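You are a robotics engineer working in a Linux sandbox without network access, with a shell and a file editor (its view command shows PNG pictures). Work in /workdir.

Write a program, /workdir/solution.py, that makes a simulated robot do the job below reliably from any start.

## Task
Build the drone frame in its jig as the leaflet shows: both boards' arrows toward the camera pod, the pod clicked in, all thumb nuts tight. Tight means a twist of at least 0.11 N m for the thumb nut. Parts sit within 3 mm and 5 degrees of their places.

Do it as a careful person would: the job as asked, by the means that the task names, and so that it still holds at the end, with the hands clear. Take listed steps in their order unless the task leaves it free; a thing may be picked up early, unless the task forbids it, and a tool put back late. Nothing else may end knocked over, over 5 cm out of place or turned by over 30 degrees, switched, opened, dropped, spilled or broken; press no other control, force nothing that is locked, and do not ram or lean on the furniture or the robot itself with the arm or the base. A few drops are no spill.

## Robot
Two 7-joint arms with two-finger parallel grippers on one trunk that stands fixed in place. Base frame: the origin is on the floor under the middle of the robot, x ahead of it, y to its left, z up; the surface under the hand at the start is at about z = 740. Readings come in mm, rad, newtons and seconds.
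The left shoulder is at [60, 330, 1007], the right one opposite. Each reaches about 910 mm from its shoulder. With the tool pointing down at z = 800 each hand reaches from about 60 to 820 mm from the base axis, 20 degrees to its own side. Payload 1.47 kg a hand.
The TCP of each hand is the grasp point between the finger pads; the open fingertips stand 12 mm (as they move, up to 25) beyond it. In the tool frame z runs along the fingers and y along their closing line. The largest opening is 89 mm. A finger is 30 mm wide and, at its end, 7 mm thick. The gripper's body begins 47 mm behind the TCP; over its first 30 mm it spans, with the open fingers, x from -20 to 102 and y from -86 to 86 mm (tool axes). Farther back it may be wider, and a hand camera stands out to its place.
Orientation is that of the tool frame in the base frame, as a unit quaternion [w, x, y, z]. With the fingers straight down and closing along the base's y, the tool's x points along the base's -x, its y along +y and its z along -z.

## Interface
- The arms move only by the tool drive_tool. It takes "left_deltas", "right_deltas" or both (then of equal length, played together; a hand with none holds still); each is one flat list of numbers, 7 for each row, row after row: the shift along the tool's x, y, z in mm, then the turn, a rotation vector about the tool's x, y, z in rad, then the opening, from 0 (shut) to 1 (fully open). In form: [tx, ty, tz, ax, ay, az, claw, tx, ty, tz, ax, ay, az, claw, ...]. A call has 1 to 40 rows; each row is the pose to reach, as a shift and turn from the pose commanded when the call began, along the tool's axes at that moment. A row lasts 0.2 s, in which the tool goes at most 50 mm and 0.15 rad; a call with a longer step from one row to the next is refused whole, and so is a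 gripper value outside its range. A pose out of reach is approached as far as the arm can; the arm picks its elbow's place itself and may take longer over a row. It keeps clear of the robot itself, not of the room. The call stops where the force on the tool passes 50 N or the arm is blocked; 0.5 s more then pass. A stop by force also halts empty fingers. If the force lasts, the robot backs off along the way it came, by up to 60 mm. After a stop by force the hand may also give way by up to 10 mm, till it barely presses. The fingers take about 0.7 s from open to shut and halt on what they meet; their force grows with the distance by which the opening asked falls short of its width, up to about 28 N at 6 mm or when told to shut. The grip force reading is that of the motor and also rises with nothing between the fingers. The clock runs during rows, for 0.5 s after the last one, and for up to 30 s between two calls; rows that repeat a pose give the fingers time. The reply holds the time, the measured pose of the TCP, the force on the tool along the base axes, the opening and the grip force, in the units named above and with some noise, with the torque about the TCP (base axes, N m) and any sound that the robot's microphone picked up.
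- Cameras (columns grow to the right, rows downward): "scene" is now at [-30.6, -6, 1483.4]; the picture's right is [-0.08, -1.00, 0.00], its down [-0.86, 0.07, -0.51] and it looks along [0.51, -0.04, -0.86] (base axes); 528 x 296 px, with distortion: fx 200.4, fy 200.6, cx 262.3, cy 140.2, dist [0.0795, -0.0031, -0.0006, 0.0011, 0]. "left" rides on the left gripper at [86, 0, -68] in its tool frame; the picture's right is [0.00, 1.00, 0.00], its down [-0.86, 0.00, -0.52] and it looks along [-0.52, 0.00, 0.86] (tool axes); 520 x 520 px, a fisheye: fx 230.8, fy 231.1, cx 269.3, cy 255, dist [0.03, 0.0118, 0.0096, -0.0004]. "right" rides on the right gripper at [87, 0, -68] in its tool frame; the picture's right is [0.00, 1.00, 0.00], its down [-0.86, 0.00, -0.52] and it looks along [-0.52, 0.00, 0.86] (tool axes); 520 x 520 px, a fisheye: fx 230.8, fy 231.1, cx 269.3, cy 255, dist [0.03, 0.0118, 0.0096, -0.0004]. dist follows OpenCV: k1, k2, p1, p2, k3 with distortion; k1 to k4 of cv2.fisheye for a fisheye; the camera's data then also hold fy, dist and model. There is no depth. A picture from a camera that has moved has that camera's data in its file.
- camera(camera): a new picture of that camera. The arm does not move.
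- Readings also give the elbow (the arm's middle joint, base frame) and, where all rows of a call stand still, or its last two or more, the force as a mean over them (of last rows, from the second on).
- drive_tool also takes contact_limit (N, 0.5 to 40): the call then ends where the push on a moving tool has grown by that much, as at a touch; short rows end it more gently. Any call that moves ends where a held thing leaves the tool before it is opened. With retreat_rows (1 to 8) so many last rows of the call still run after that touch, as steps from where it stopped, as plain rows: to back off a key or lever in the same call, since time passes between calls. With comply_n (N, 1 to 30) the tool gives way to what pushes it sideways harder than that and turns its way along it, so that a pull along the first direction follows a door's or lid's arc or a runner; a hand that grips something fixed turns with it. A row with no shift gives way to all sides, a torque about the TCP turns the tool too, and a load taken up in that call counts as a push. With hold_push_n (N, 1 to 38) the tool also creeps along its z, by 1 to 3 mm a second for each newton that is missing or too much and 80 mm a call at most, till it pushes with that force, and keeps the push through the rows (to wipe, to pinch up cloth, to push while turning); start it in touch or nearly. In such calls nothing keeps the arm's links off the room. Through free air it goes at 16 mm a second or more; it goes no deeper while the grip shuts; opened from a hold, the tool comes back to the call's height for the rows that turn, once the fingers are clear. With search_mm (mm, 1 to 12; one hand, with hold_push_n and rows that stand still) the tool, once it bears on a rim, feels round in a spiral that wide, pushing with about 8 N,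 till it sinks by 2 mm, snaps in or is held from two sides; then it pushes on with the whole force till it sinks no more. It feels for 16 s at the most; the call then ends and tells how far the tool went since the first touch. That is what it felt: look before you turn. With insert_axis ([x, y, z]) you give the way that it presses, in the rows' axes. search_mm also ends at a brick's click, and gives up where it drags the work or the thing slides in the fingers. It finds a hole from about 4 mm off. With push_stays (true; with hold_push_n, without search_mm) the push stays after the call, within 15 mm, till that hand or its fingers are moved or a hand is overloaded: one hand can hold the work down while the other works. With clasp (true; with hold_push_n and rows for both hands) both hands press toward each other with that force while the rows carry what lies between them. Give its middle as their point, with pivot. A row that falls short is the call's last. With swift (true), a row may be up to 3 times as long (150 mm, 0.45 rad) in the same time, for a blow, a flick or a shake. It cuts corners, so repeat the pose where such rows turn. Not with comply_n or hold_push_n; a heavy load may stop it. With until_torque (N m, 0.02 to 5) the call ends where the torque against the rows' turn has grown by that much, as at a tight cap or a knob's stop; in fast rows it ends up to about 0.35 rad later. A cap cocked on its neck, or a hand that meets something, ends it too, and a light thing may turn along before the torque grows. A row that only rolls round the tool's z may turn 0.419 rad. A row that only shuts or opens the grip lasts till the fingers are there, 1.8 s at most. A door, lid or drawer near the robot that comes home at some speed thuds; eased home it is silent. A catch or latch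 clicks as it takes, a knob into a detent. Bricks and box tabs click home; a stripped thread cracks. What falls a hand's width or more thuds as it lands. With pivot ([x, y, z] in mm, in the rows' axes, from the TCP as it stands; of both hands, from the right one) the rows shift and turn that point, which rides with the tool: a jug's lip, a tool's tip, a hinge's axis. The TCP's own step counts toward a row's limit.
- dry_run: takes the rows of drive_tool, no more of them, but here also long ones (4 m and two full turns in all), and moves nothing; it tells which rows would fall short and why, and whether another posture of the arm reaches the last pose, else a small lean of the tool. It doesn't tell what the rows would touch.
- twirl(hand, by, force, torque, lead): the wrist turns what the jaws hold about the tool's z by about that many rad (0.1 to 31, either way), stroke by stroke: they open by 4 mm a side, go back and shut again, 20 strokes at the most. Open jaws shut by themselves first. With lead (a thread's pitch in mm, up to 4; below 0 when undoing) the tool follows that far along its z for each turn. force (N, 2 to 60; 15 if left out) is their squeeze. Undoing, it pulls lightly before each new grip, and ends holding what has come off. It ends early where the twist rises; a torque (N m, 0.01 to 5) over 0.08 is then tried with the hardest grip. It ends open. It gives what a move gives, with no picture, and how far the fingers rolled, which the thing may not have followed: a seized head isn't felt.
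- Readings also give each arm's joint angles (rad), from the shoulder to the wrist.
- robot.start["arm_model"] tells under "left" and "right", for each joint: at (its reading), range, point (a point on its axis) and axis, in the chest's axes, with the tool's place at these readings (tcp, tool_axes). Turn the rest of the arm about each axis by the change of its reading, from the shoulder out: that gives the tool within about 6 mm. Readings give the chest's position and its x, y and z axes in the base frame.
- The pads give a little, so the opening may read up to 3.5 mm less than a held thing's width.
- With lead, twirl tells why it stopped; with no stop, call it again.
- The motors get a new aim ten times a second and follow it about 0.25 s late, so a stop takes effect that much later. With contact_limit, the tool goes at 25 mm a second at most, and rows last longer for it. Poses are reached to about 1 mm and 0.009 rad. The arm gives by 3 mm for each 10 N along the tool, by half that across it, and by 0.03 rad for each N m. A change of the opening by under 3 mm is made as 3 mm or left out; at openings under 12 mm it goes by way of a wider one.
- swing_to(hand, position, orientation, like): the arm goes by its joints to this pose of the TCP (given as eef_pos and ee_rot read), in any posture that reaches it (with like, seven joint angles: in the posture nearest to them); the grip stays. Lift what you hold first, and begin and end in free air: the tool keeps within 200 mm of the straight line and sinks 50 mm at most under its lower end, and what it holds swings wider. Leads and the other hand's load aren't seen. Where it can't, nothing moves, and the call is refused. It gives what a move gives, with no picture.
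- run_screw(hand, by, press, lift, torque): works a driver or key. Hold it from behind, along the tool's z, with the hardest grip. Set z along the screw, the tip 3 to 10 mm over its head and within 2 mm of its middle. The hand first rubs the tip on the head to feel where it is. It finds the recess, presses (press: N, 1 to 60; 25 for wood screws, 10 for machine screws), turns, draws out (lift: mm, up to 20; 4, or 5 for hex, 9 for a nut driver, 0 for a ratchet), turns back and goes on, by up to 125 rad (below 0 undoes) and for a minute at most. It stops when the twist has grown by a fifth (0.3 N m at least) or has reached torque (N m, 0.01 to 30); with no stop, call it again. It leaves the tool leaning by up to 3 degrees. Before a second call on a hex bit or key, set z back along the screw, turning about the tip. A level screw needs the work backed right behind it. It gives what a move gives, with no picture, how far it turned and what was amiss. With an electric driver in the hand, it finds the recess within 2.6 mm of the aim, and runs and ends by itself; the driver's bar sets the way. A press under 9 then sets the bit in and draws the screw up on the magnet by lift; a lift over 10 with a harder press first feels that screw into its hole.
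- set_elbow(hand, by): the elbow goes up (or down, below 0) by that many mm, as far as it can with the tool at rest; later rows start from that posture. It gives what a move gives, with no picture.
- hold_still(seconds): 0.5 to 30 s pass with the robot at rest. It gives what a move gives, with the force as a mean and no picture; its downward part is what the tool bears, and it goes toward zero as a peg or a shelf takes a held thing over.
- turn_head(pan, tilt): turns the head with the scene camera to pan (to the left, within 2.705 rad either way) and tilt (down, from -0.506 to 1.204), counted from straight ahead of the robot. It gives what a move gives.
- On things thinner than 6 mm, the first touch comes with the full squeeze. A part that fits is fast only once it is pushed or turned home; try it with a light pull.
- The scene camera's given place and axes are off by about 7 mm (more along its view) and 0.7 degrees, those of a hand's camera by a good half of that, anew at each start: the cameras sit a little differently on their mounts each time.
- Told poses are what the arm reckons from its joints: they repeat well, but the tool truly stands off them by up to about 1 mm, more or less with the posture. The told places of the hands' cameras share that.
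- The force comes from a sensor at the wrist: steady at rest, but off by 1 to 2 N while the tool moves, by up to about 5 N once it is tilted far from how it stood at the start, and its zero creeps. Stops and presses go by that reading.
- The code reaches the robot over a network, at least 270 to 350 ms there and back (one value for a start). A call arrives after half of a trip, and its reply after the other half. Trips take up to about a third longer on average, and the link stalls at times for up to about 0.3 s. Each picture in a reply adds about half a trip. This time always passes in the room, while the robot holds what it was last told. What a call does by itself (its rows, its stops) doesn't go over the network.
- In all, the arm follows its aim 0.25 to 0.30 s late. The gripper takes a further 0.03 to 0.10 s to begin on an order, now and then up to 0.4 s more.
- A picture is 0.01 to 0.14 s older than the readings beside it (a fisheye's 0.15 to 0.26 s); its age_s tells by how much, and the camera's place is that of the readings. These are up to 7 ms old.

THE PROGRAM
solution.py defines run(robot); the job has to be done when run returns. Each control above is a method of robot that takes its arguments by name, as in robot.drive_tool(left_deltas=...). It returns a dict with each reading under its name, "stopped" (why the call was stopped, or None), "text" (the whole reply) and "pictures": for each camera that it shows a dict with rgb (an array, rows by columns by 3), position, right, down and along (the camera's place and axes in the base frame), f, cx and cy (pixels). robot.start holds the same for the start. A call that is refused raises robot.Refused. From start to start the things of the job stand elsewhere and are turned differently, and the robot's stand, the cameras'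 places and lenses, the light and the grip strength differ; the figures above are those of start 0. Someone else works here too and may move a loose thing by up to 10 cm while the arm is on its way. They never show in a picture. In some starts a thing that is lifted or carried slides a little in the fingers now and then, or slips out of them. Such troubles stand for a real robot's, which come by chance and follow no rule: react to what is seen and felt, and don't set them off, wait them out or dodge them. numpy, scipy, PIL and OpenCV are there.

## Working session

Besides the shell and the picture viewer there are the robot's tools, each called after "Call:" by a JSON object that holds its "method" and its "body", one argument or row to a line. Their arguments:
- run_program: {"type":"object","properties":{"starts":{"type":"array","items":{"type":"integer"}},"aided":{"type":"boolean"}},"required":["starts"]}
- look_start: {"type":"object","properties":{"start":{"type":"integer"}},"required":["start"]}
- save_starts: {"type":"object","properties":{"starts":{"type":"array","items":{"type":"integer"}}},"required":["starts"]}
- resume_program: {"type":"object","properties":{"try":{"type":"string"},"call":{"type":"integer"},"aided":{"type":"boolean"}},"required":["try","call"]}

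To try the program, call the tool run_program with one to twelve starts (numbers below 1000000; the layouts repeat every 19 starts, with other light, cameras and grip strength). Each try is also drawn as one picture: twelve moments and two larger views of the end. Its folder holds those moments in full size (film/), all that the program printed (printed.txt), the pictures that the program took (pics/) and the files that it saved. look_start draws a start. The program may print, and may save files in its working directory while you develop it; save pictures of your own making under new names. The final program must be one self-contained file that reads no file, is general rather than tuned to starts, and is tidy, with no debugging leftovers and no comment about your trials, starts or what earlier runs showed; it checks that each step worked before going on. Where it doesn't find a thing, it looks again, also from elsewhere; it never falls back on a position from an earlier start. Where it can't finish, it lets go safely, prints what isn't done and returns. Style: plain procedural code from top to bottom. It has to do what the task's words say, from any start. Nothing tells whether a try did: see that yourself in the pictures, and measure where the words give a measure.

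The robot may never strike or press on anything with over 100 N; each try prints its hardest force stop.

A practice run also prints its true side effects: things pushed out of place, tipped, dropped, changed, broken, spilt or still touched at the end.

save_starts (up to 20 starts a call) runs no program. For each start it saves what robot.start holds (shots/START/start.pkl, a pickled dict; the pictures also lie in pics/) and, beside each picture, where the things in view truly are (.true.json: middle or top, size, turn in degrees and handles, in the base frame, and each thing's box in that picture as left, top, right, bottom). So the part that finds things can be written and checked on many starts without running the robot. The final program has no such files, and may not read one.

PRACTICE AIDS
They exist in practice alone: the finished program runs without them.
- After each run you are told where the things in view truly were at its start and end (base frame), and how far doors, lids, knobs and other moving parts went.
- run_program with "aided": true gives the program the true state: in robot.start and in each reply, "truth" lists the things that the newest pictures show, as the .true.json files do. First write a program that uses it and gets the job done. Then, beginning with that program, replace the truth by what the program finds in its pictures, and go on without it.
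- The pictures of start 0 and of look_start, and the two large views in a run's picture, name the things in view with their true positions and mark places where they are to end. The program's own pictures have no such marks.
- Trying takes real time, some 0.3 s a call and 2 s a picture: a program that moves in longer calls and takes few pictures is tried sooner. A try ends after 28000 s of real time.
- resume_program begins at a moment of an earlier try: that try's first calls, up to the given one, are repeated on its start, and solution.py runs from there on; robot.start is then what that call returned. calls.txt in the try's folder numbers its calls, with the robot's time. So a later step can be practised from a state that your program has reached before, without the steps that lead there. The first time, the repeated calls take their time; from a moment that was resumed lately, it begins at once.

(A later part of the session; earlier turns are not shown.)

```bash
cd /workdir; cat dev/s5_jig.py dev/s6_parts.py
```

```text
# ---------------------------------------------------------------- the jig, and the cameras' mounts

# Colours as hue from, hue to (degrees), least saturation, least brightness.
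COLOURS = {"blue": (200, 232, 0.42, 70), "orange": (18, 35, 0.5, 70), "red": (350, 22, 0.17, 90),
           "purple": (250, 300, 0.27, 50), "yellow": (35, 66, 0.33, 80)}


def coloured(rgb, colour):
    low, high, saturation, brightness = COLOURS[colour]
    hsv = cv2.cvtColor(cv2.GaussianBlur(np.maximum(rgb, 0), (0, 0), 0.8), cv2.COLOR_RGB2HSV)
    return ((hsv[..., 0] - low) % 360 < (high - low) % 360) & (hsv[..., 1] > saturation) & (hsv[..., 2] > brightness)


def blobs(view, colour, z, least, most):
    """Patches of a colour whose area on the level z is between least and most: their pixels and middles."""
    count, labels = cv2.connectedComponents(coloured(view["rgb"], colour).astype(np.uint8))
    found = []
    for number, window in enumerate(ndimage.find_objects(labels), 1):
        pixels = np.argwhere(labels[window] == number)[:, ::-1] + [window[1].start, window[0].start]
        middle, right, below = on_level(view, pixels.mean(0) + [[0, 0], [1, 0], [0, 1]], z)
        area = len(pixels) * np.linalg.norm(np.cross(right - middle, below - middle))
        if least < area < most and len(pixels) > 5 and apart(middle, view["eye"][:3, 3]) < 1.6 * (view["eye"][2, 3] - z):
            found.append({"pixels": pixels, "middle": middle, "area": area})
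    return found


def jig_in(view):
    """The jig's rough pose from its four blue pads and the orange clips for the pod, or None."""
    z = TABLE + 13
    pads = np.array([blob["middle"] for blob in blobs(view, "blue", z, 450, 1700)]).reshape(-1, 3)
    corners = at_height(polar(135.0, DIAGONALS), 0)
    for first in pads:
        for second in pads:
            pose = frame((first + second) / 2, np.arctan2(*(first - second)[1::-1]) - DIAGONALS[0])
            gaps = np.linalg.norm(carry(pose, corners)[:, None] - pads, axis=2).min(1)
            if np.sort(gaps)[2] < 16 and max(gaps[0], gaps[2]) < 16:
                colours, places = top_view(view, pose[:3, 3], 240, 1.0)
                clips = carry(inverse(pose), places[coloured(colours, "orange")])
                votes = [np.sum(np.linalg.norm(clips[:, :2] - polar(80.0, k * np.pi / 2), axis=1) < 40) for k in range(4)]
                if max(votes) > 40:
                    return pose @ frame(yaw=np.argmax(votes) * np.pi / 2)
    return None


def find_jig():
    start = STATE["robot"].start
    for hand in HANDS:
        if hand in start["pictures"]:
            jig = jig_in(make_view(start["pictures"][hand], hand, start[hand + "_eef_pos"], start[hand + "_gripper_width"]))
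            if jig is not None:
                return jig
    for hand, x, y in (("left", 450, 50), ("left", 600, 150), ("right", 450, -150), ("right", 600, -100)):
        use(hand)
        fly(hand, wound(hand, (x, y, TABLE + 270), 0.7), OPEN)
        jig = jig_in(look(hand))
        if jig is not None:
            return jig
    raise GiveUp("the jig was not found")


def nearest_place(hand, place, limit):
    """The place, drawn toward the shoulder as far as needed to lie within limit of it."""
    shoulder, place = STATE[hand]["shoulder"], np.array(place, float)
    place[:2] = shoulder[:2] + (place[:2] - shoulder[:2]) * min(1.0, limit / apart(place, shoulder))
    return place


def calibrate(hand, views):
    """Finds how the camera sits on its mount, and the jig, from views of the jig's pads. True if they agree."""
    jig, values = STATE["jig"], np.zeros(12)

    def remounted(values):
        return [dict(view, eye=view["tool"] @ MOUNT @ twist(values[:6])) for view in views]

    def residuals(values):
        pose = jig @ twist(values[6:])
        return np.concatenate([weighted_misfit(view, found, pose) for view, found in zip(remounted(values), edges)])

    for reach in (14, 10, 7, 4, 2.5, 1.5):
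        edges = [find_edges(view, SHAPES["jig"], jig @ twist(values[6:]), reach) for view in remounted(values)]
        values = robust_solve(residuals, values, [5, 5, 6, 0.008, 0.008, 0.008, 15, 15, 5, 0, 0, 0.1], 0.5 * reach)
    jig = jig @ twist(values[6:])
    share, count = agreement(remounted(values), SHAPES["jig"], jig)
    note('calibrate', hand, values[:3], values[3:6] * 1e3, pp(jig), share, count)  # dev
    if share < 0.7 or count < 80 * len(views):
        return False
    STATE[hand].update(mount=MOUNT @ twist(values[:6]), level=jig[2, 3])
    STATE["jig"] = jig
    for view in views:
        view["eye"] = view["tool"] @ STATE[hand]["mount"]
    return True


def study_jig(hand):
    """Looks at the jig from all round and calibrates the hand's camera on it."""
    stands = [(40, 0, 150), (115, 16, 135), (180, -20, 150), (245, 0, 115), (320, 14, 160)]
    views = []
    for attempt in range(2):
        for turn, pitch, height in stands[::-1] if turn_now(hand) > np.pi else stands:
            place = nearest_place(hand, STATE["jig"][:3, 3] + [-15, SIDE[hand] * 25, height + 25 * attempt], 620)
            if fly(hand, wound(hand, place, turn * DEG, pitch * DEG), OPEN):
                views.append(look(hand))
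        if len(views) > 3 and calibrate(hand, views):
            return views
    raise GiveUp("the %s camera could not be calibrated on the jig" % hand)


# ---------------------------------------------------------------- finding the parts

def spots(views, colour, z, least, most):
    """The places of patches of a colour that lie about the height z, each from all the views that show it."""
    lines = [(number, view["eye"][:3, 3], unit(blob["middle"] - view["eye"][:3, 3]))
             for number, view in enumerate(views) for blob in blobs(view, colour, z, least, most)]
    lines.sort(key=lambda line: line[2][2])

    def meeting(group):
        across = [np.eye(3) - np.outer(way, way) for _, _, way in group]
        normal = sum(across) + np.diag([0, 0, 0.01])
        return np.linalg.solve(normal, sum(a @ line[1] for a, line in zip(across, group)) + [0, 0, 0.01 * z])

    def miss(line, place):
        return np.linalg.norm(np.cross(place - line[1], line[2]))

    places = []
    while lines:
        group, rest = lines[:1], []
        for line in lines[1:]:
            place = meeting(group + [line])
            fits = abs(place[2] - z) < 22 and all(miss(other, place) < 1.5 + 0.07 * np.sqrt(most) for other in group + [line])
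            (group if fits and all(line[0] != other[0] for other in group) else rest).append(line)
        places.append(meeting(group))
        lines = rest
    return places


def matches(view, kind, z, turns):
    """The poses at which a flat part on the level z fits the edges of one view best."""
    scale, eye = 1.5, view["eye"][:3, 3]
    point, _, out, tone = shape_edges(SHAPES[kind], np.array([0, 0, 1000.0]))
    chosen = np.linspace(0, len(point) - 1, 70).astype(int)
    centre = eye + 0.35 * (eye[2] - z) * view["eye"][:3, 2]
    colours, places = top_view(view, (centre[0], centre[1], z + point[:, 2].mean()), 2.2 * (eye[2] - z) + 100, scale)
    seen = cv2.erode(in_sight(view, places).astype(np.float32), np.ones((5, 5)))
    answers = {}
    for name in set(tone):
        down, right = np.gradient(cv2.GaussianBlur(colours @ np.float32(TONES[name][0]), (0, 0), 0.8))
        strength = np.hypot(down, right) + 1e-6
        for k in range(16):
            along = -(right * np.cos(k * np.pi / 8) + down * np.sin(k * np.pi / 8)) / strength
            answer = np.maximum(np.abs(along) if name == "any" else along, 0) ** 6 * strength / (strength + 3) * seen
            answers[name, k] = np.pad(cv2.GaussianBlur(answer.astype(np.float32), (0, 0), 0.8), 60)
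    size, yaws, scores = len(seen), np.arange(0, 2 * np.pi / turns - 0.01, 5 * DEG), []
    for yaw in yaws:
        offsets = np.round(turned(point[chosen, :2], yaw) / scale).astype(int) + 60
        ways = np.round((np.arctan2(out[chosen, 1], out[chosen, 0]) + yaw) * 8 / np.pi).astype(int) % 16
        scores.append(sum(answers[name, k][y:y + size, x:x + size] for name, k, (x, y) in zip(tone[chosen], ways, offsets)))
    best, poses = np.max(scores, 0), []
    for _ in range(3):
        row, column = np.unravel_index(best.argmax(), best.shape)
        poses.append((best[row, column] / 70, frame((*places[row, column, :2], z), yaws[np.argmax([s[row, column] for s in scores])])))
        best[max(0, row - 20):row + 20, max(0, column - 20):column + 20] = 0
    return poses


def best_views(views, place, size, count=4):
    """The views that show the surroundings of a place best."""
    ring = place + at_height(circle(size, count=8), 0)
    costs = [np.linalg.norm(view["eye"][:3, 3] - place) + apart(view["eye"][:3, 3], place) + 500 * np.mean(~in_sight(view, ring))
             for view in views]
    return [views[i] for i in np.argsort(costs)[:count] if costs[i] < min(min(costs) + 220, 640)]


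def arm_guesses(views, motor):
    """For an arm with this motor and each of several tilts: the pose that puts its beam on the darkest stripe."""
    spine, yaws = np.array([[x - 113.43, 0, -15] for x in np.arange(-2, 92, 8)]), np.arange(0, 360, 2) * DEG
    greys = [cv2.GaussianBlur(view["rgb"].mean(2), (0, 0), 1) for view in views]
    guesses = []
    tilts, eye = [(0, 0), (0, -6), (0, 6), (0, -12), (0, -20), (0, 12), (-22, 0), (22, 0)], views[0]["eye"][:3, 3]
    if "motor arm" in STATE["toppled"]:
        tilts += [(sign * bank, pitch) for bank, pitch in ((90, -4), (90, 4), (70, -4), (120, -2), (135, 2)) for sign in (1, -1)]
    for bank, pitch in tilts:
        if abs(bank) > 50 and len(views) == 1:
            motor = eye + (motor - eye) * (TABLE + 18 - eye[2]) / (motor[2] - eye[2])
        tilt = twist([0, 0, 0, 0, pitch * DEG, 0]) @ rolled(bank * DEG)
        stripes = (carry(tilt, spine)[:, None] + np.outer((-2.5, 2.5, -14, 14), (0, 1, 0))).reshape(-1, 3)
        poses = [frame(motor, yaw) for yaw in yaws]
        points, scores = np.array([carry(pose, stripes) for pose in poses]), 0
        for view, grey in zip(views, greys):
            values = sample(grey, project(view, points)).reshape(len(poses), -1, 4)
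            contrast = np.clip(values[..., 2:].min(2) - values[..., :2].max(2), -10, 40)
            scores = scores + np.sum(contrast * in_sight(view, points).reshape(values.shape).all(2), 1)
        guesses.append(poses[scores.argmax()] @ tilt @ frame((-113.43, 0, -19)))
    return [guess for guess in guesses if guess[2, 3] > TABLE - 10]


def middle_of(kind, pose):
    return carry(pose, KIT[kind]["middle"])


def alike(kind, pose):
    """The poses in which a part lies just as it does in this one."""
    return [pose @ frame(yaw=2 * np.pi * k / KIT[kind]["turns"]) for k in range(KIT[kind]["turns"])]


def on_table(place):
    x, y, z = place - STATE["jig"][:3, 3]
    return -228 < x < (250 if abs(y) < 260 else 340) and abs(y) < 640 and -25 < z < 45


def on_frame(kind, place):
    """Whether a part of this kind at place would be a piece of the frame that is being built."""
    x, y, _ = carry(inverse(STATE["jig"]), place)
    if "plate" in kind:
        return np.hypot(x, y) < 60
    return any(apart((x, y), middle_of(kind, seat)) < 15 for other, seat in STATE["mounted"] if other == kind)


def rough_poses(kind, views):
    """For each thing in the views that might be a part of this kind: the poses that are worth a fit."""
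    if kind == "motor arm":
        motors = [motor for motor in spots(views, "red", TABLE + 28, 200 if kind in STATE["toppled"] else 420, 1400) if on_table(motor)]
        return [arm_guesses(best_views(views, motor, 25), motor) for motor in motors if best_views(views, motor, 25)]
    if kind == "camera pod":
        tilts = [(0, 0)] + [(85, 0), (-85, 0), (0, 110), (0, -105), (0, 25), (0, -25), (25, 0), (-25, 0)] * (kind in STATE["toppled"])
        stances = [frame(yaw=k * np.pi / 6) @ twist(np.r_[0, 0, 0, tilt, 0] * DEG) for tilt in tilts for k in range(12)]
        return [[frame(place) @ stance @ frame((0, 0, -16)) for stance in stances] for place in spots(views, "orange", TABLE + 20, 700, 4200)]
    if kind in ("spacer", "thumb nut"):
        places = spots(views, "purple", TABLE + 16, 60, 520) if kind == "spacer" else spots(views, "yellow", TABLE + 8, 70, 450)
        stances = [frame()] + [frame(yaw=k * np.pi / 6) @ rolled(np.pi / 2) for k in range(12) if kind in STATE["toppled"]]
        return [[frame(place) @ stance @ inverse(frame(KIT[kind]["middle"])) for stance in stances] for place in places]
    found = [match for view in views for match in matches(view, kind, TABLE + 11, 4 if kind == "middle plate" else 1)]
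    found = [pose for score, pose in sorted(found, key=lambda match: -match[0]) if score > 0.25 and not on_frame(kind, pose[:3, 3])]
    turns = (0, 1, 2, 3) if "controller" in kind else (0,)
    stances = [frame()] + [twist([0, 0, 0, *polar(15 * DEG, k * np.pi / 3), 0]) for k in range(6) if kind in STATE["toppled"]]
    return [[pose @ stance @ frame(yaw=turn * np.pi / 2) for stance in stances for turn in turns] for pose in found[:8]]


def upset(kind, pose):
    """Whether a part is tilted by more than it would be in its tray or rack."""
    return pose[2, 2] < np.cos((30 if kind == "motor arm" else 9) * DEG)


def refine(kind, guess, views):
    """The pose near guess that fits the best of the views, and how well it does: from 0 to 1, or -1 out of sight."""
    views = best_views(views, middle_of(kind, guess), KIT[kind]["size"])
    if not views:
        return guess, -1.0
    if upset(kind, guess):
        doubt = (5, 5, 6, 0.12, 0.16, KIT[kind]["doubt"][5])
        pose = fit(views, SHAPES[kind], guess, doubt, (9, 6, 4, 2.5, 1.5)[KIT[kind]["size"] < 30:], guess @ frame(KIT[kind]["middle"]))
    else:
        pose = fit(views, SHAPES[kind], guess, KIT[kind]["doubt"])
    share, count = agreement(views, SHAPES[kind], pose)
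    return pose, share * min(1.0, count / (3.0 * KIT[kind]["size"]))


def best_fit(kind, guesses, views):
    """The best pose that comes of these guesses, and how well it fits. An upset one has to fit clearly better."""
    best = (-1.0, guesses[0], -1.0)
    for guess in guesses:
        if best[0] < 0.85 or not upset(kind, guess):
            pose, share = refine(kind, guess, views)
            if share > 0.8 or KIT[kind]["turns"] < 24 or not upset(kind, guess):
                best = max(best, (share - 0.08 * upset(kind, guess), pose, share), key=lambda result: result[0])
    return best[1:]


def levelled(kind, pose, views):
    """The pose fitted anew without those tilts that are too slight to be told from level."""
    axes = frame(middle_of(kind, pose), yaw_of(pose))
    if on_side(pose):
        if KIT[kind]["turns"] == 1 or tilt_of(pose) < 75 * DEG:
            return pose
        axis = pose[:3, 2]
        axes = frame(axes[:3, 3], np.arctan2(axis[0], -axis[1]))
        guess = axes @ rolled(np.pi / 2) @ frame(np.negative(KIT[kind]["middle"]))
        return fit(views, SHAPES[kind], guess, (4, 4, 4, 0, 0, 0.1), (4, 2.5, 1.5), axes)
    lean = untwist(inverse(axes) @ pose)[3:5]
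    tilted = np.abs(lean) > np.array(KIT[kind]["slight"]) * DEG
    guess = axes @ twist(np.r_[0, 0, 0, lean * tilted, 0]) @ frame(np.negative(KIT[kind]["middle"]))
    doubt = KIT[kind]["doubt"] * np.r_[1, 1, 1, tilted, 1]
    return fit(best_views(views, axes[:3, 3], KIT[kind]["size"]) or views, SHAPES[kind], guess, doubt, (2.5, 1.5))


def sightings(kind, views):
    """The poses of the loose parts of a kind that the views show, the surest first."""
    found, parts = [], []
    for guesses in rough_poses(kind, views):
        guesses = [pose for pose in guesses if on_table(middle_of(kind, pose)) and not on_frame(kind, middle_of(kind, pose))]
        if guesses and all(apart(middle_of(kind, guesses[0]), middle_of(kind, pose)) > 6 or share < 0.7 for pose, share in found):
            found.append(best_fit(kind, guesses, views))
    for pose, share in sorted(found, key=lambda result: -result[1]):
        if share < KIT[kind]["sure"] or any(apart(middle_of(kind, pose), middle_of(kind, other)) < 9 for other in parts):
            continue
        if kind != "middle plate" or all(refine("top plate", pose @ frame(yaw=a - np.pi / 4), views)[1] < 0.8 for a in DIAGONALS):
            parts.append(levelled(kind, pose, views))
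    return parts


def find_collar(view, nut):
    """The way that a nut's collar points: the end that belongs underneath, for it takes the thread."""
    if carry(inverse(nut), view["eye"][:3, 3])[2] < 0:
        nut = nut @ end_for_end("thumb nut")
    errors = []
    for shape in (SHAPES["thumb nut"], SHAPES["nut's underside"]):
        pose = fit([view], shape, nut, (3, 3, 2.5, 0, 0, 0), (4, 2.5, 1.5))
        edges = find_edges(view, shape, pose, 3.0)
        errors.append(np.sum(np.minimum(np.abs(misfit(view, edges, pose)) + 2 * ~edges["found"], 1.5)) / max(len(edges["found"]), 1))
    note('  collar', np.array(errors))  # dev
    return nut[:3, 2] if errors[1] < min(errors[0], 0.6) else -nut[:3, 2]


def missing(kind):
    """How many parts of a kind are not on the frame yet."""
    return len(KIT[kind]["seats"]) - sum(other == kind for other, _ in STATE["mounted"])


def pixels_apart(view, first, second):
    return np.linalg.norm(project(view, first) - project(view, second), axis=-1).max()


def update(kind, views):
    """Brings the list of the loose parts of a kind up to date with new views; a single one only tells of changes."""
    fresh, confirmed, unseen = sightings(kind, views) if missing(kind) else [], [], []
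    for pose in STATE["loose"][kind]:
        middle, single = middle_of(kind, pose), len(views) == 1
        others = [other for other in fresh if apart(middle, middle_of(kind, other)) > 9
                  and not (single and pixels_apart(views[0], middle, middle_of(kind, other)) < 9)]
        now, share = refine(kind, pose, views)
        if single and share > KIT[kind]["sure"] and pixels_apart(views[0], carry(pose, CLOUDS[kind]), carry(now, CLOUDS[kind])) < 5:
            confirmed.append(pose)
            fresh = others
        elif len(others) == len(fresh) and not 0 <= share < 0.45:
            unseen.append(pose)
    STATE["loose"][kind] = (confirmed + fresh + unseen)[:missing(kind) + (len(KIT[kind]["seats"]) > 1)]


def survey(hand, attempt):
    """Looks over the hand's own side of the table, from other places at each attempt."""
    use(hand)
    turn, views = np.clip(turn_now(hand), 0.6, 2 * np.pi - 0.6), []
    for x, y in ((200, 200), (150, 360), (0, 330), (-110, 250))[::-1 if attempt % 2 else 1] + ((0, 40),) * (attempt > 0):
        place = STATE["jig"][:3, 3] + [x - 35 * (attempt % 4), SIDE[hand] * (y + (0, -70, 110)[attempt % 3]), 165]
        place[0] = max(place[0], 290.0)
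        if fly(hand, wound(hand, nearest_place(hand, place, 670), turn), OPEN):
            views.append(look(hand))
    for kind in KIT:
        if attempt == 0 or KIT[kind]["tall"] or len(STATE["loose"][kind]) < missing(kind):
            update(kind, views)
    note('survey', hand, {k[:8]: [pp(p) for p in v] for k, v in STATE['loose'].items() if v})  # dev
```

```bash
cd /workdir; cat dev/s7_plan.py dev/s9_run.py
```

```text
# ---------------------------------------------------------------- planning a grasp

NEVER = 1000.0                  # the cost of what cannot be done
RIM = TABLE + 15                # no tray, rack or peg stands higher


def cloud_of(kind):
    """Points over a part's surface, in its own frame."""
    points = [line["point"][::3] for line in SHAPES[kind]["rims"]]
    for corners, _ in SHAPES[kind]["solids"]:
        points += [corners[::2]] if len(corners) > 40 else [corners, (corners[:, None] + corners[::5]).reshape(-1, 3) / 2]
    return np.vstack(points + [[[113.43, 0, 38]]] * (kind == "motor arm"))


CLOUDS = {kind: cloud_of(kind) for kind in KIT}
BOLTS = np.array([(*polar(radius, a), z) for a in DIAGONALS for radius, top in ((OUTER, 51), (INNER, 31)) for z in range(top, 0, -10)])


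def loose_points(but):
    """Points on all the loose parts but the one at the pose given."""
    return np.vstack([np.zeros((1, 3))] + [carry(pose, CLOUDS[kind]) for kind in KIT for pose in STATE["loose"][kind] if pose is not but])


def obstacles(but=None):
    built = np.vstack([BOLTS] + [carry(seat, CLOUDS[kind]) for kind, seat in STATE["mounted"]])
    return np.vstack([loose_points(but), carry(STATE["frame"], built)])


def pose_cost(hand, tool, widths, points):
    """What speaks against a pose of the tool with its jaws round a part: reach, the wrist's stops, things in the way."""
    if not within_reach(hand, raised(tool)) or stretch(hand, tool) < 270 and tilt_of(tool) > 0.7:
        return NEVER
    camera, wrist = ((46, -30, -200), (106, 30, -52)), ((-55, -55, -300), (55, 55, -110))
    boxes = np.vstack([gripper_boxes(widths[1]), gripper_boxes(widths[0])[[1, 4]], [camera, wrist]])
    near = carry(inverse(tool), points[np.abs(points - tool[:3, 3]).max(1) < (125 if tilt_of(tool) < 0.7 else 260)])[:, None]
    beyond = np.maximum(boxes[:, 0] - near, near - boxes[:, 1]) + 2
    gap = np.linalg.norm(np.maximum(0, beyond), axis=2).min(initial=99.0) - 2
    body = np.array([(-20, 86, -47), (46, 86, -47), (106, 25, -55), (16, widths[1] / 2 + 42, -15)])
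    body = carry(tool, np.vstack([body, body * [1, -1, 1]])) - STATE["jig"][:3, 3]
    leaflet = np.max((body[:, 0] - 230 - 0.45 * body[:, 2]) * (np.abs(body[:, 1]) < 270))
    crossing_over = max(0.0, -SIDE[hand] * tool[1, 3] - 70) / 40
    return (NEVER * (gap < -1.9) + 10 * max(0.0, -gap) + 0.6 * max(0.0, 6 - gap) + 0.5 * max(0.0, leaflet) + (tilt_of(tool) / 0.3) ** 2
            + max(0.0, stretch(hand, tool) - 680) / 20 + 4 * max(0.0, abs(turn_of(hand, tool) - np.pi) - 2.7) + crossing_over ** 2
            + 3 * (tilt_of(tool) > 0.7) * (abs(turn_of(hand, tool) - np.pi) - 1.2) ** 2)


def tip_corners(tool, width):
    return carry(tool, [(x, y, tip_depth(width)) for x in (-15, 15) for y in (-width / 2 - 7, width / 2 + 7)])


def lowest_tip(tool, width):
    return tip_corners(tool, width)[:, 2].min()


def floor_under(part, corners):
    """The height of the jig's plate if a corner of the fingertips is over it, else that of the table or tray under the part."""
    jig = STATE["jig"]
    if np.abs(carry(inverse(jig), corners)[:, :2]).max(1).min() < 119:
        return jig[2, 3] - 2.5
    underside = carry(part, carry(inverse(part), corners.mean(0)) * [1, 1, 0])[2]
    return jig[2, 3] - (12.5 if underside < jig[2, 3] - 9.5 else 7.0)


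def grasp_pose(part, grip):
    """The tool's pose for a grip, raised as far as the fingertips need to clear the floor, or the rims if they can."""
    tips, width, part = grip["tips"], grip["widths"][0], part @ grip["base"]
    tool = part @ tool_at((grip["x"], 0, tips[0] + 10 * abs(grip["lean"])), grip["yaw"], grip["lean"]) @ frame((0, 0, -tip_depth(width)))
    floor = RIM if tips[1] > 16 else floor_under(part, tip_corners(tool, grip["widths"][1]))
    return shifted(tool, (0, 0, max(0.0, floor + 0.7 - lowest_tip(tool, width))))


def tip_height(tool, part, grip):
    """How far above a part's underside the fingertips end where they hold it."""
    reach = 13 if grip["tips"][1] < 4 else 0
    return carry(inverse(part @ grip["base"]) @ tool, [(x, 0, tip_depth(grip["widths"][0])) for x in (-reach, reach)])[:, 2].min()


def clutter_map(view, kind, part):
    """How sharply the picture changes at each pixel, without the part's own edges."""
    slopes = np.gradient(cv2.GaussianBlur(view["rgb"], (0, 0), 1.0), axis=(0, 1))
    clutter = np.clip(1.5 * (np.hypot(*slopes).max(2) - 3.5), 0, 6).astype(np.float32)
    for pixel in project(view, carry(part, shape_edges(SHAPES[kind], carry(inverse(part), view["eye"][:3, 3]))[0])):
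        cv2.circle(clutter, tuple(np.round(pixel).astype(int).tolist()), 4, 0, -1)
    return clutter


def clutter_cost(tool, widths, maps):
    """How many edges, of rims and the like, the pictures show where the fingertips come down and shut."""
    if not maps or lowest_tip(tool, widths[0]) > RIM:
        return 0.0
    inner = 0.75 if widths[0] < 16 else widths[0] / 2 + 1
    xs, ys = np.meshgrid(np.arange(-15, 16, 2.0), np.arange(inner, widths[1] / 2 + 10, 1.5))
    points = carry(tool, np.stack([np.r_[xs, xs], np.r_[ys, -ys], np.full_like(np.r_[xs, xs], tip_depth(widths[0]))], -1))
    points[..., 2] = RIM - 3
    return np.mean([sample(clutter, project(view, points), cv2.INTER_LINEAR).sum() for view, clutter in maps]) / 65


def collar_of(kind, pose):
    """The way that the collar of a nut at this pose was seen to point, or zero."""
    place, way = STATE["collar"]
    return way * (kind == "thumb nut" and apart(place, middle_of(kind, pose)) < 9)


def suits(kind, grip, pose):
    """Whether a grip is meant for a part that lies in this pose, and will not leave a nut with its collar on top."""
    collar = collar_of(kind, pose)
    if not on_side(pose):
        return grip["stance"] == ("head" if collar[2] > 0.7 else "foot")
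    return grip["stance"] == "side" and (pose @ grip["base"])[2, 2] > 0.85 and (pose @ grip["settle"])[:3, 2] @ collar < 0.5


def grasps(kind, part, points, views=()):
    """All ways to take a loose part that lies among these points, the cheapest first."""
    maps, poses, found = [(view, clutter_map(view, kind, part)) for view in views], alike(kind, part), []
    for hand in HANDS:
        for grip in GRIPS[kind]:
            ways = []
            for pose in poses:
                if not suits(kind, grip, pose):
                    continue
                tool = grasp_pose(pose, grip)
                cost = grip["cost"] + pose_cost(hand, tool, grip["widths"], points) + 0.7 * STATE[hand]["parked"]
                if cost < NEVER:
                    cost += clutter_cost(tool, grip["widths"], maps) + 0.1 * abs(turn_of(hand, tool) - turn_now(hand))
                    cost += 3 * max(0.0, tip_height(tool, pose, grip) - grip["tips"][1] + 1) + (tool[2, 1] / 0.08) ** 2
                    cost += sum(np.interp(apart(tool[:3, 3], other[:3, 3]), (5, 8, 50, 60), (5, 2.5, 2.5, 0))
                                for other in STATE["failed"] if abs(tool[:3, 1] @ other[:3, 1]) > 0.9)
                    ways.append({"kind": kind, "hand": hand, "grip": grip, "part": pose, "tool": tool, "cost": cost,
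                                 "held": inverse(tool) @ pose @ grip["settle"]})
            found += sorted(ways, key=lambda way: way["cost"])[:1]
    return sorted(found, key=lambda way: way["cost"])


def release_pose(plan, target):
    """The tool's pose with the held part at target, or as much above it as the fingertips need."""
    tool = target @ inverse(plan["held"])
    floor = target[2, 3] if plan["seat"] is None else STATE["frame"][2, 3] + KIT[plan["kind"]]["floor"]
    return shifted(tool, (0, 0, max(0.0, floor + 0.7 - lowest_tip(tool, plan["grip"]["widths"][0]))))


def cheapest(ways, target, seat, points):
    """The plan made of the way to take a part that brings it to target most easily, or None."""
    best = None
    for way in ways:
        if (best is None or way["cost"] < best["cost"]) and (seat is None or way["grip"]["firm"]):
            for pose in alike(way["kind"], target):
                plan = dict(way, seat=seat, target=inverse(STATE["frame"]) @ pose)
                plan["cost"] += pose_cost(way["hand"], release_pose(plan, pose), way["grip"]["widths"], points)
                if plan["cost"] < (best["cost"] if best else NEVER):
                    best = plan
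    return best


def blocked(kind, target, part):
    """Whether another loose part lies where this one would come down."""
    points = loose_points(part)
    points = points[np.abs(points - middle_of(kind, target)).max(1) < 100]
    return bool(len(points)) and np.linalg.norm(carry(target, CLOUDS[kind])[:, None, :2] - points[:, :2], axis=2).min() < 5


def resting_places(kind, part):
    """Free poses that both hands reach, to put a part down at: on the jig's plate or on the table before it."""
    small = KIT[kind]["size"] < 30
    places = [(-86, 0, -2.5)] * small + [(-172, 0, -12.5), (-172, 45, -12.5), (-172, -45, -12.5)] + [(86, 0, -2.5)] * small
    yaws = (0,) if KIT[kind]["turns"] > 1 else (0, 45, 90, 135, 180, 225, 270, 315) if small else (75, 90, 105, 255, 270, 285)
    poses = [frame(STATE["jig"][:3, 3] + place, yaw * DEG) @ frame(np.multiply(KIT[kind]["middle"], (-1, -1, 0)))
             for place in places for yaw in yaws]
    poses = [pose for pose in poses if not blocked(kind, pose, part)][:len(yaws) + 1]
    if part is not None and on_side(part) and not small:
        x, y, z = middle_of(kind, part)
        own = [frame((x, y, z - 11), yaw_of(part) + turn * DEG) @ frame((-60, 0, 0)) for turn in (0, -30, 30, 180, 150, 210)]
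        poses += [pose for pose in own if not blocked(kind, pose, part)]
    return poses


def plan_for(kind, part, seat, views=()):
    """How to bring a loose part to a seat: at once, or by way of a resting place if that is much easier. Or None."""
    points, target = obstacles(part), STATE["frame"] @ seat
    ways = grasps(kind, part, points, views)
    if not ways or blocked(kind, target, part):
        return None
    best = cheapest(ways, target, seat, points)
    for place in resting_places(kind, part):
        if best is None or best["cost"] > ways[0]["cost"] + 8:
            first, second = cheapest(ways, place, None, points), cheapest(grasps(kind, place, points), target, seat, points)
            if first and second and (best is None or first["cost"] + second["cost"] + 8 < best["cost"]):
                best = dict(first, cost=first["cost"] + second["cost"] + 8)
    return best


def next_task(kind):
    """The plan, loose part and free seat to do next: the hardest seat, with the part that suits it best. Or None."""
    tasks = []
    for seat in KIT[kind]["seats"]:
        if not any(seat is taken for _, taken in STATE["mounted"]):
            options = [(plan_for(kind, part, seat), part, seat) for part in STATE["loose"][kind]]
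            tasks += sorted([task for task in options if task[0]], key=lambda task: task[0]["cost"])[:1]
    return max(tasks, key=lambda task: task[0]["cost"], default=None)


# ---------------------------------------------------------------- the thumb nuts

STROKE = 5.6                    # the turn of the wrist from near one stop to near the other
LEAD = 0.7 / (2 * np.pi)        # how far a nut sinks for each rad
THREAD = 35.0                   # the turn that takes a nut down to a hair above the top plate
NUT_GAP = 24.0                  # the opening at which the jaws turn freely round a nut
CROSSWISE = (0, 2, 1, 3)


def torque_on(hand):
    return STATE["reading"][hand + "_ft_torque"][2]


def turning_pose(hand, nut, way):
    """The tool's pose round a nut, its fingertips clear of the top plate's pad, with the wrist wound back for a stroke that way."""
    return wound(hand, nut[:3, 3] + [0, 0, 6.5 + tip_depth(16)], np.pi + SIDE[hand] * way * STROKE / 2)


def reach_nut(number, way=1):
    """Puts the open jaws round a nut on its bolt. Returns the hand."""
    seat = shifted(KIT["thumb nut"]["seats"][number], (0, 0, -min(STATE["turned"][number], THREAD) * LEAD))
    hand = min(HANDS, key=lambda hand: apart(STATE[hand]["shoulder"], (STATE["frame"] @ seat)[:3, 3]) + 60 * STATE[hand]["parked"])
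    use(hand)
    for attempt in range(4):
        tool = turning_pose(hand, STATE["frame"] @ seat, way)
        fly(hand, viewpoint(hand, tool, attempt) if attempt else raised(tool), NUT_GAP)
        view = look(hand)
        find_frame([view])
        nut = fit([view], SHAPES["thumb nut"], STATE["frame"] @ seat, (1.5, 1.5, 0, 0, 0, 0))
        note('nut', number, hand, nut[:3, 3] - (STATE['frame'] @ seat)[:3, 3], agreement([view], SHAPES['thumb nut'], nut))  # dev
        if agreement([view], SHAPES["thumb nut"], nut)[0] > 0.5:
            tool = turning_pose(hand, nut, way)
            if fly(hand, shifted(tool, (0, 0, 14))) and touch_down(hand, tool, 6) < 2:
                return hand
            rise(hand)
    raise GiveUp("a thumb nut could not be reached on its bolt")


def grip_nut(hand, back):
    """Opens the jaws, winds the wrist back by so much and shuts them on the nut."""
    path = [STATE[hand]["aim"]] + (roll(STATE[hand]["aim"], -back) if back else [])
    drive(hand, path + path[-1:], [NUT_GAP] * len(path) + [0.0])
    if abs(width_of(hand) - 15) > 3:
        raise GiveUp("a thumb nut was lost from its bolt")


def leave_nut(hand):
    go(hand, STATE[hand]["aim"], NUT_GAP)
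    rise(hand)


def turn_nut(number, angle, torque):
    """Turns a nut by angle, stroke by stroke, or until it bears on the plate with that torque. True if it does."""
    way, goal = np.sign(angle), STATE["turned"][number] + angle
    hand, done, resisted = reach_nut(number, way), 0.0, 0
    while way * (goal - STATE["turned"][number]) > 0.1 and resisted < 3:
        grip_nut(hand, way * done)
        stroke, start = way * min(STROKE, abs(goal - STATE["turned"][number])), turn_now(hand)
        free = drive(hand, roll(STATE[hand]["aim"], stroke, sink=stroke * LEAD + (STATE["turned"][number] == 0)), until_torque=torque)
        done = abs(turn_now(hand) - start)
        STATE["turned"][number] += way * done
        resisted = 0 if free else 3 if way > 0 and STATE["turned"][number] > THREAD + 1 else resisted + 1
        if not free: note('  resisted', STATE['turned'][number], torque_on(hand), force_on(hand), STATE['reading']['stopped'])  # dev
    leave_nut(hand)
    return resisted > 0


def tighten_nut(number):
    """Turns a nut on in small steps until the wrist bears the twist of a tight one, with some to spare. True if it does."""
    hand, twists, done = reach_nut(number), [], 0.0
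    zero = np.mean([call("hold_still", seconds=0.5)[hand + "_ft_torque"][2] for _ in range(5)])
    for _ in range(3):
        grip_nut(hand, done)
        for done in np.arange(0.12, STROKE, 0.12):
            drive(hand, roll(STATE[hand]["aim"], 0.12))
            twists.append(torque_on(hand) - zero)
            if 'nut_truth' in globals(): note('   ', twists[-1], width_of(hand), tool_pose(hand)[2, 3] - 24.9, force_on(hand), nut_truth(hand)[0])  # dev
            if len(twists) > 2 and np.mean(twists[-3:]) > max(0.135, 0.17 - 0.001 * len(twists)):
                note('  tight', np.round(np.array(twists) * 100).astype(int), 'zero', zero, STATE['heard'])  # dev
                leave_nut(hand)
                return True
    note('  not tight', np.round(np.array(twists) * 100).astype(int), 'zero', zero)  # dev
    leave_nut(hand)
    return False


def inspect_arm(seat):
    """Looks at the arm on a seat from over its motor. Returns the hand, its grip on the motor, and how far that stands aside."""
    points = obstacles()
    ways = [(grip["cost"] + pose_cost(hand, grasp_pose(STATE["frame"] @ seat, grip), grip["widths"], points) + STATE[hand]["parked"], hand, grip)
            for hand in HANDS for grip in GRIPS["motor arm"] if grip["x"] > 100 and abs(np.sin(grip["yaw"])) < 0.01]
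    cost, hand, grip = min(ways, key=lambda way: way[0])
    use(hand)
    if cost >= NEVER or not fly(hand, raised(grasp_pose(STATE["frame"] @ seat, grip)), OPEN):
        return hand, grip, 0.0
    view = look(hand)
    find_frame([view])
    pivot = STATE["frame"] @ seat @ frame(((OUTER - INNER) / 2, 0, 0))
    pose = fit([view], SHAPES["motor arm"], STATE["frame"] @ seat, (0.6, 0.5, 0, 0, 0, 0.05), (8, 6, 4, 2.5, 1.5), pivot)
    note('arm', round(yaw_of(seat) / DEG), hand, round(grip['yaw'] / DEG), round(grip['lean'] / DEG), cost, carry(inverse(pivot) @ pose, (113.43, 0, 0))[1], agreement([view], SHAPES['motor arm'], pose))  # dev
    return hand, grip, abs(carry(inverse(pivot) @ pose, (113.43, 0, 0))[1]) if agreement([view], SHAPES["motor arm"], pose)[0] > 0.4 else 0.0


def straighten_arm(seat):
    """An arm has play on its bolts: if it stands askew, the jaws shut round its motor where that should be."""
    for _ in range(2):
        hand, grip, offset = inspect_arm(seat)
        if offset < 1.5:
            return
        tool, (width, opening, _) = grasp_pose(STATE["frame"] @ seat, grip), grip["widths"]
        if fly(hand, shifted(tool, (0, 0, 32)), opening) and touch_down(hand, tool, 5) < 3:
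            go(hand, tool, width - 4, rest=1)
            note('  shut', width_of(hand), force_on(hand))  # dev
            go(hand, tool, opening)
        rise(hand)


def tighten_nuts():
    """Runs the nuts down, sets the arms straight while they are free, clamps them lightly, and tightens crosswise."""
    arms, STATE["turned"] = KIT["motor arm"]["seats"], [0.0] * 4
    for number in CROSSWISE:
        if turn_nut(number, THREAD, 0.1) and STATE["turned"][number] < THREAD / 2:
            raise GiveUp("a thumb nut binds before it is down on the plate")
    for attempt in range(3):
        for seat in arms:
            straighten_arm(seat)
        for number in CROSSWISE:
            if not turn_nut(number, 2 * THREAD, 0.06):
                raise GiveUp("a thumb nut does not take hold on its bolt")
        if attempt == 2 or all(inspect_arm(seat)[2] < 3.5 + 0.5 * attempt for seat in arms):
            break
        for number in CROSSWISE:
            turn_nut(number, -3.0, 0.4)
    if not all([tighten_nut(number) for number in CROSSWISE]):
        raise GiveUp("not all thumb nuts could be made tight")


# ---------------------------------------------------------------- the job

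def build():
    STATE["jig"] = find_jig()
    for hand in HANDS[::-1]:
        use(hand)
        views = study_jig(hand)
        STATE["frame"] = STATE["jig"]
        find_frame(views)
        survey(hand, 0)
    for kind in KIT:
        attempt = 0
        while missing(kind):
            before = missing(kind)
            mount_one(kind, attempt)
            attempt = attempt + 1 if missing(kind) == before else 0
            if attempt > 11:
                raise GiveUp("a %s could not be put on" % kind)
    keep(what='built', state={k: v for k, v in STATE.items() if k not in ('robot', 'reading', 'held')})  # dev
    tighten_nuts()


def withdraw():
    """Sets down what a hand still holds where it was taken, and takes both hands clear."""
    plan, STATE["held"] = STATE["held"], None
    if plan and fly(plan["hand"], shifted(plan["tool"], (0, 0, HOVER))):
        touch_down(plan["hand"], plan["tool"], 6)
    for hand in HANDS:
        if not STATE[hand]["parked"]:
            go(hand, STATE[hand]["aim"], max(STATE[hand]["opening"], width_of(hand) + 8))
            rise(hand)
            park(hand)


def run(robot):
    begin(robot)
    try:
        build()
        print("Done: the frame is built and its nuts are tight.")
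    except (GiveUp, robot.Refused) as reason:
        print("Not done:", reason)
        print("Not on the frame:", ", ".join("%d %s" % (missing(kind), kind) for kind in KIT if missing(kind)) or "nothing")
    keep(what='end', state={k: v for k, v in STATE.items() if k not in ('robot', 'reading', 'held')})  # dev
    withdraw()
```

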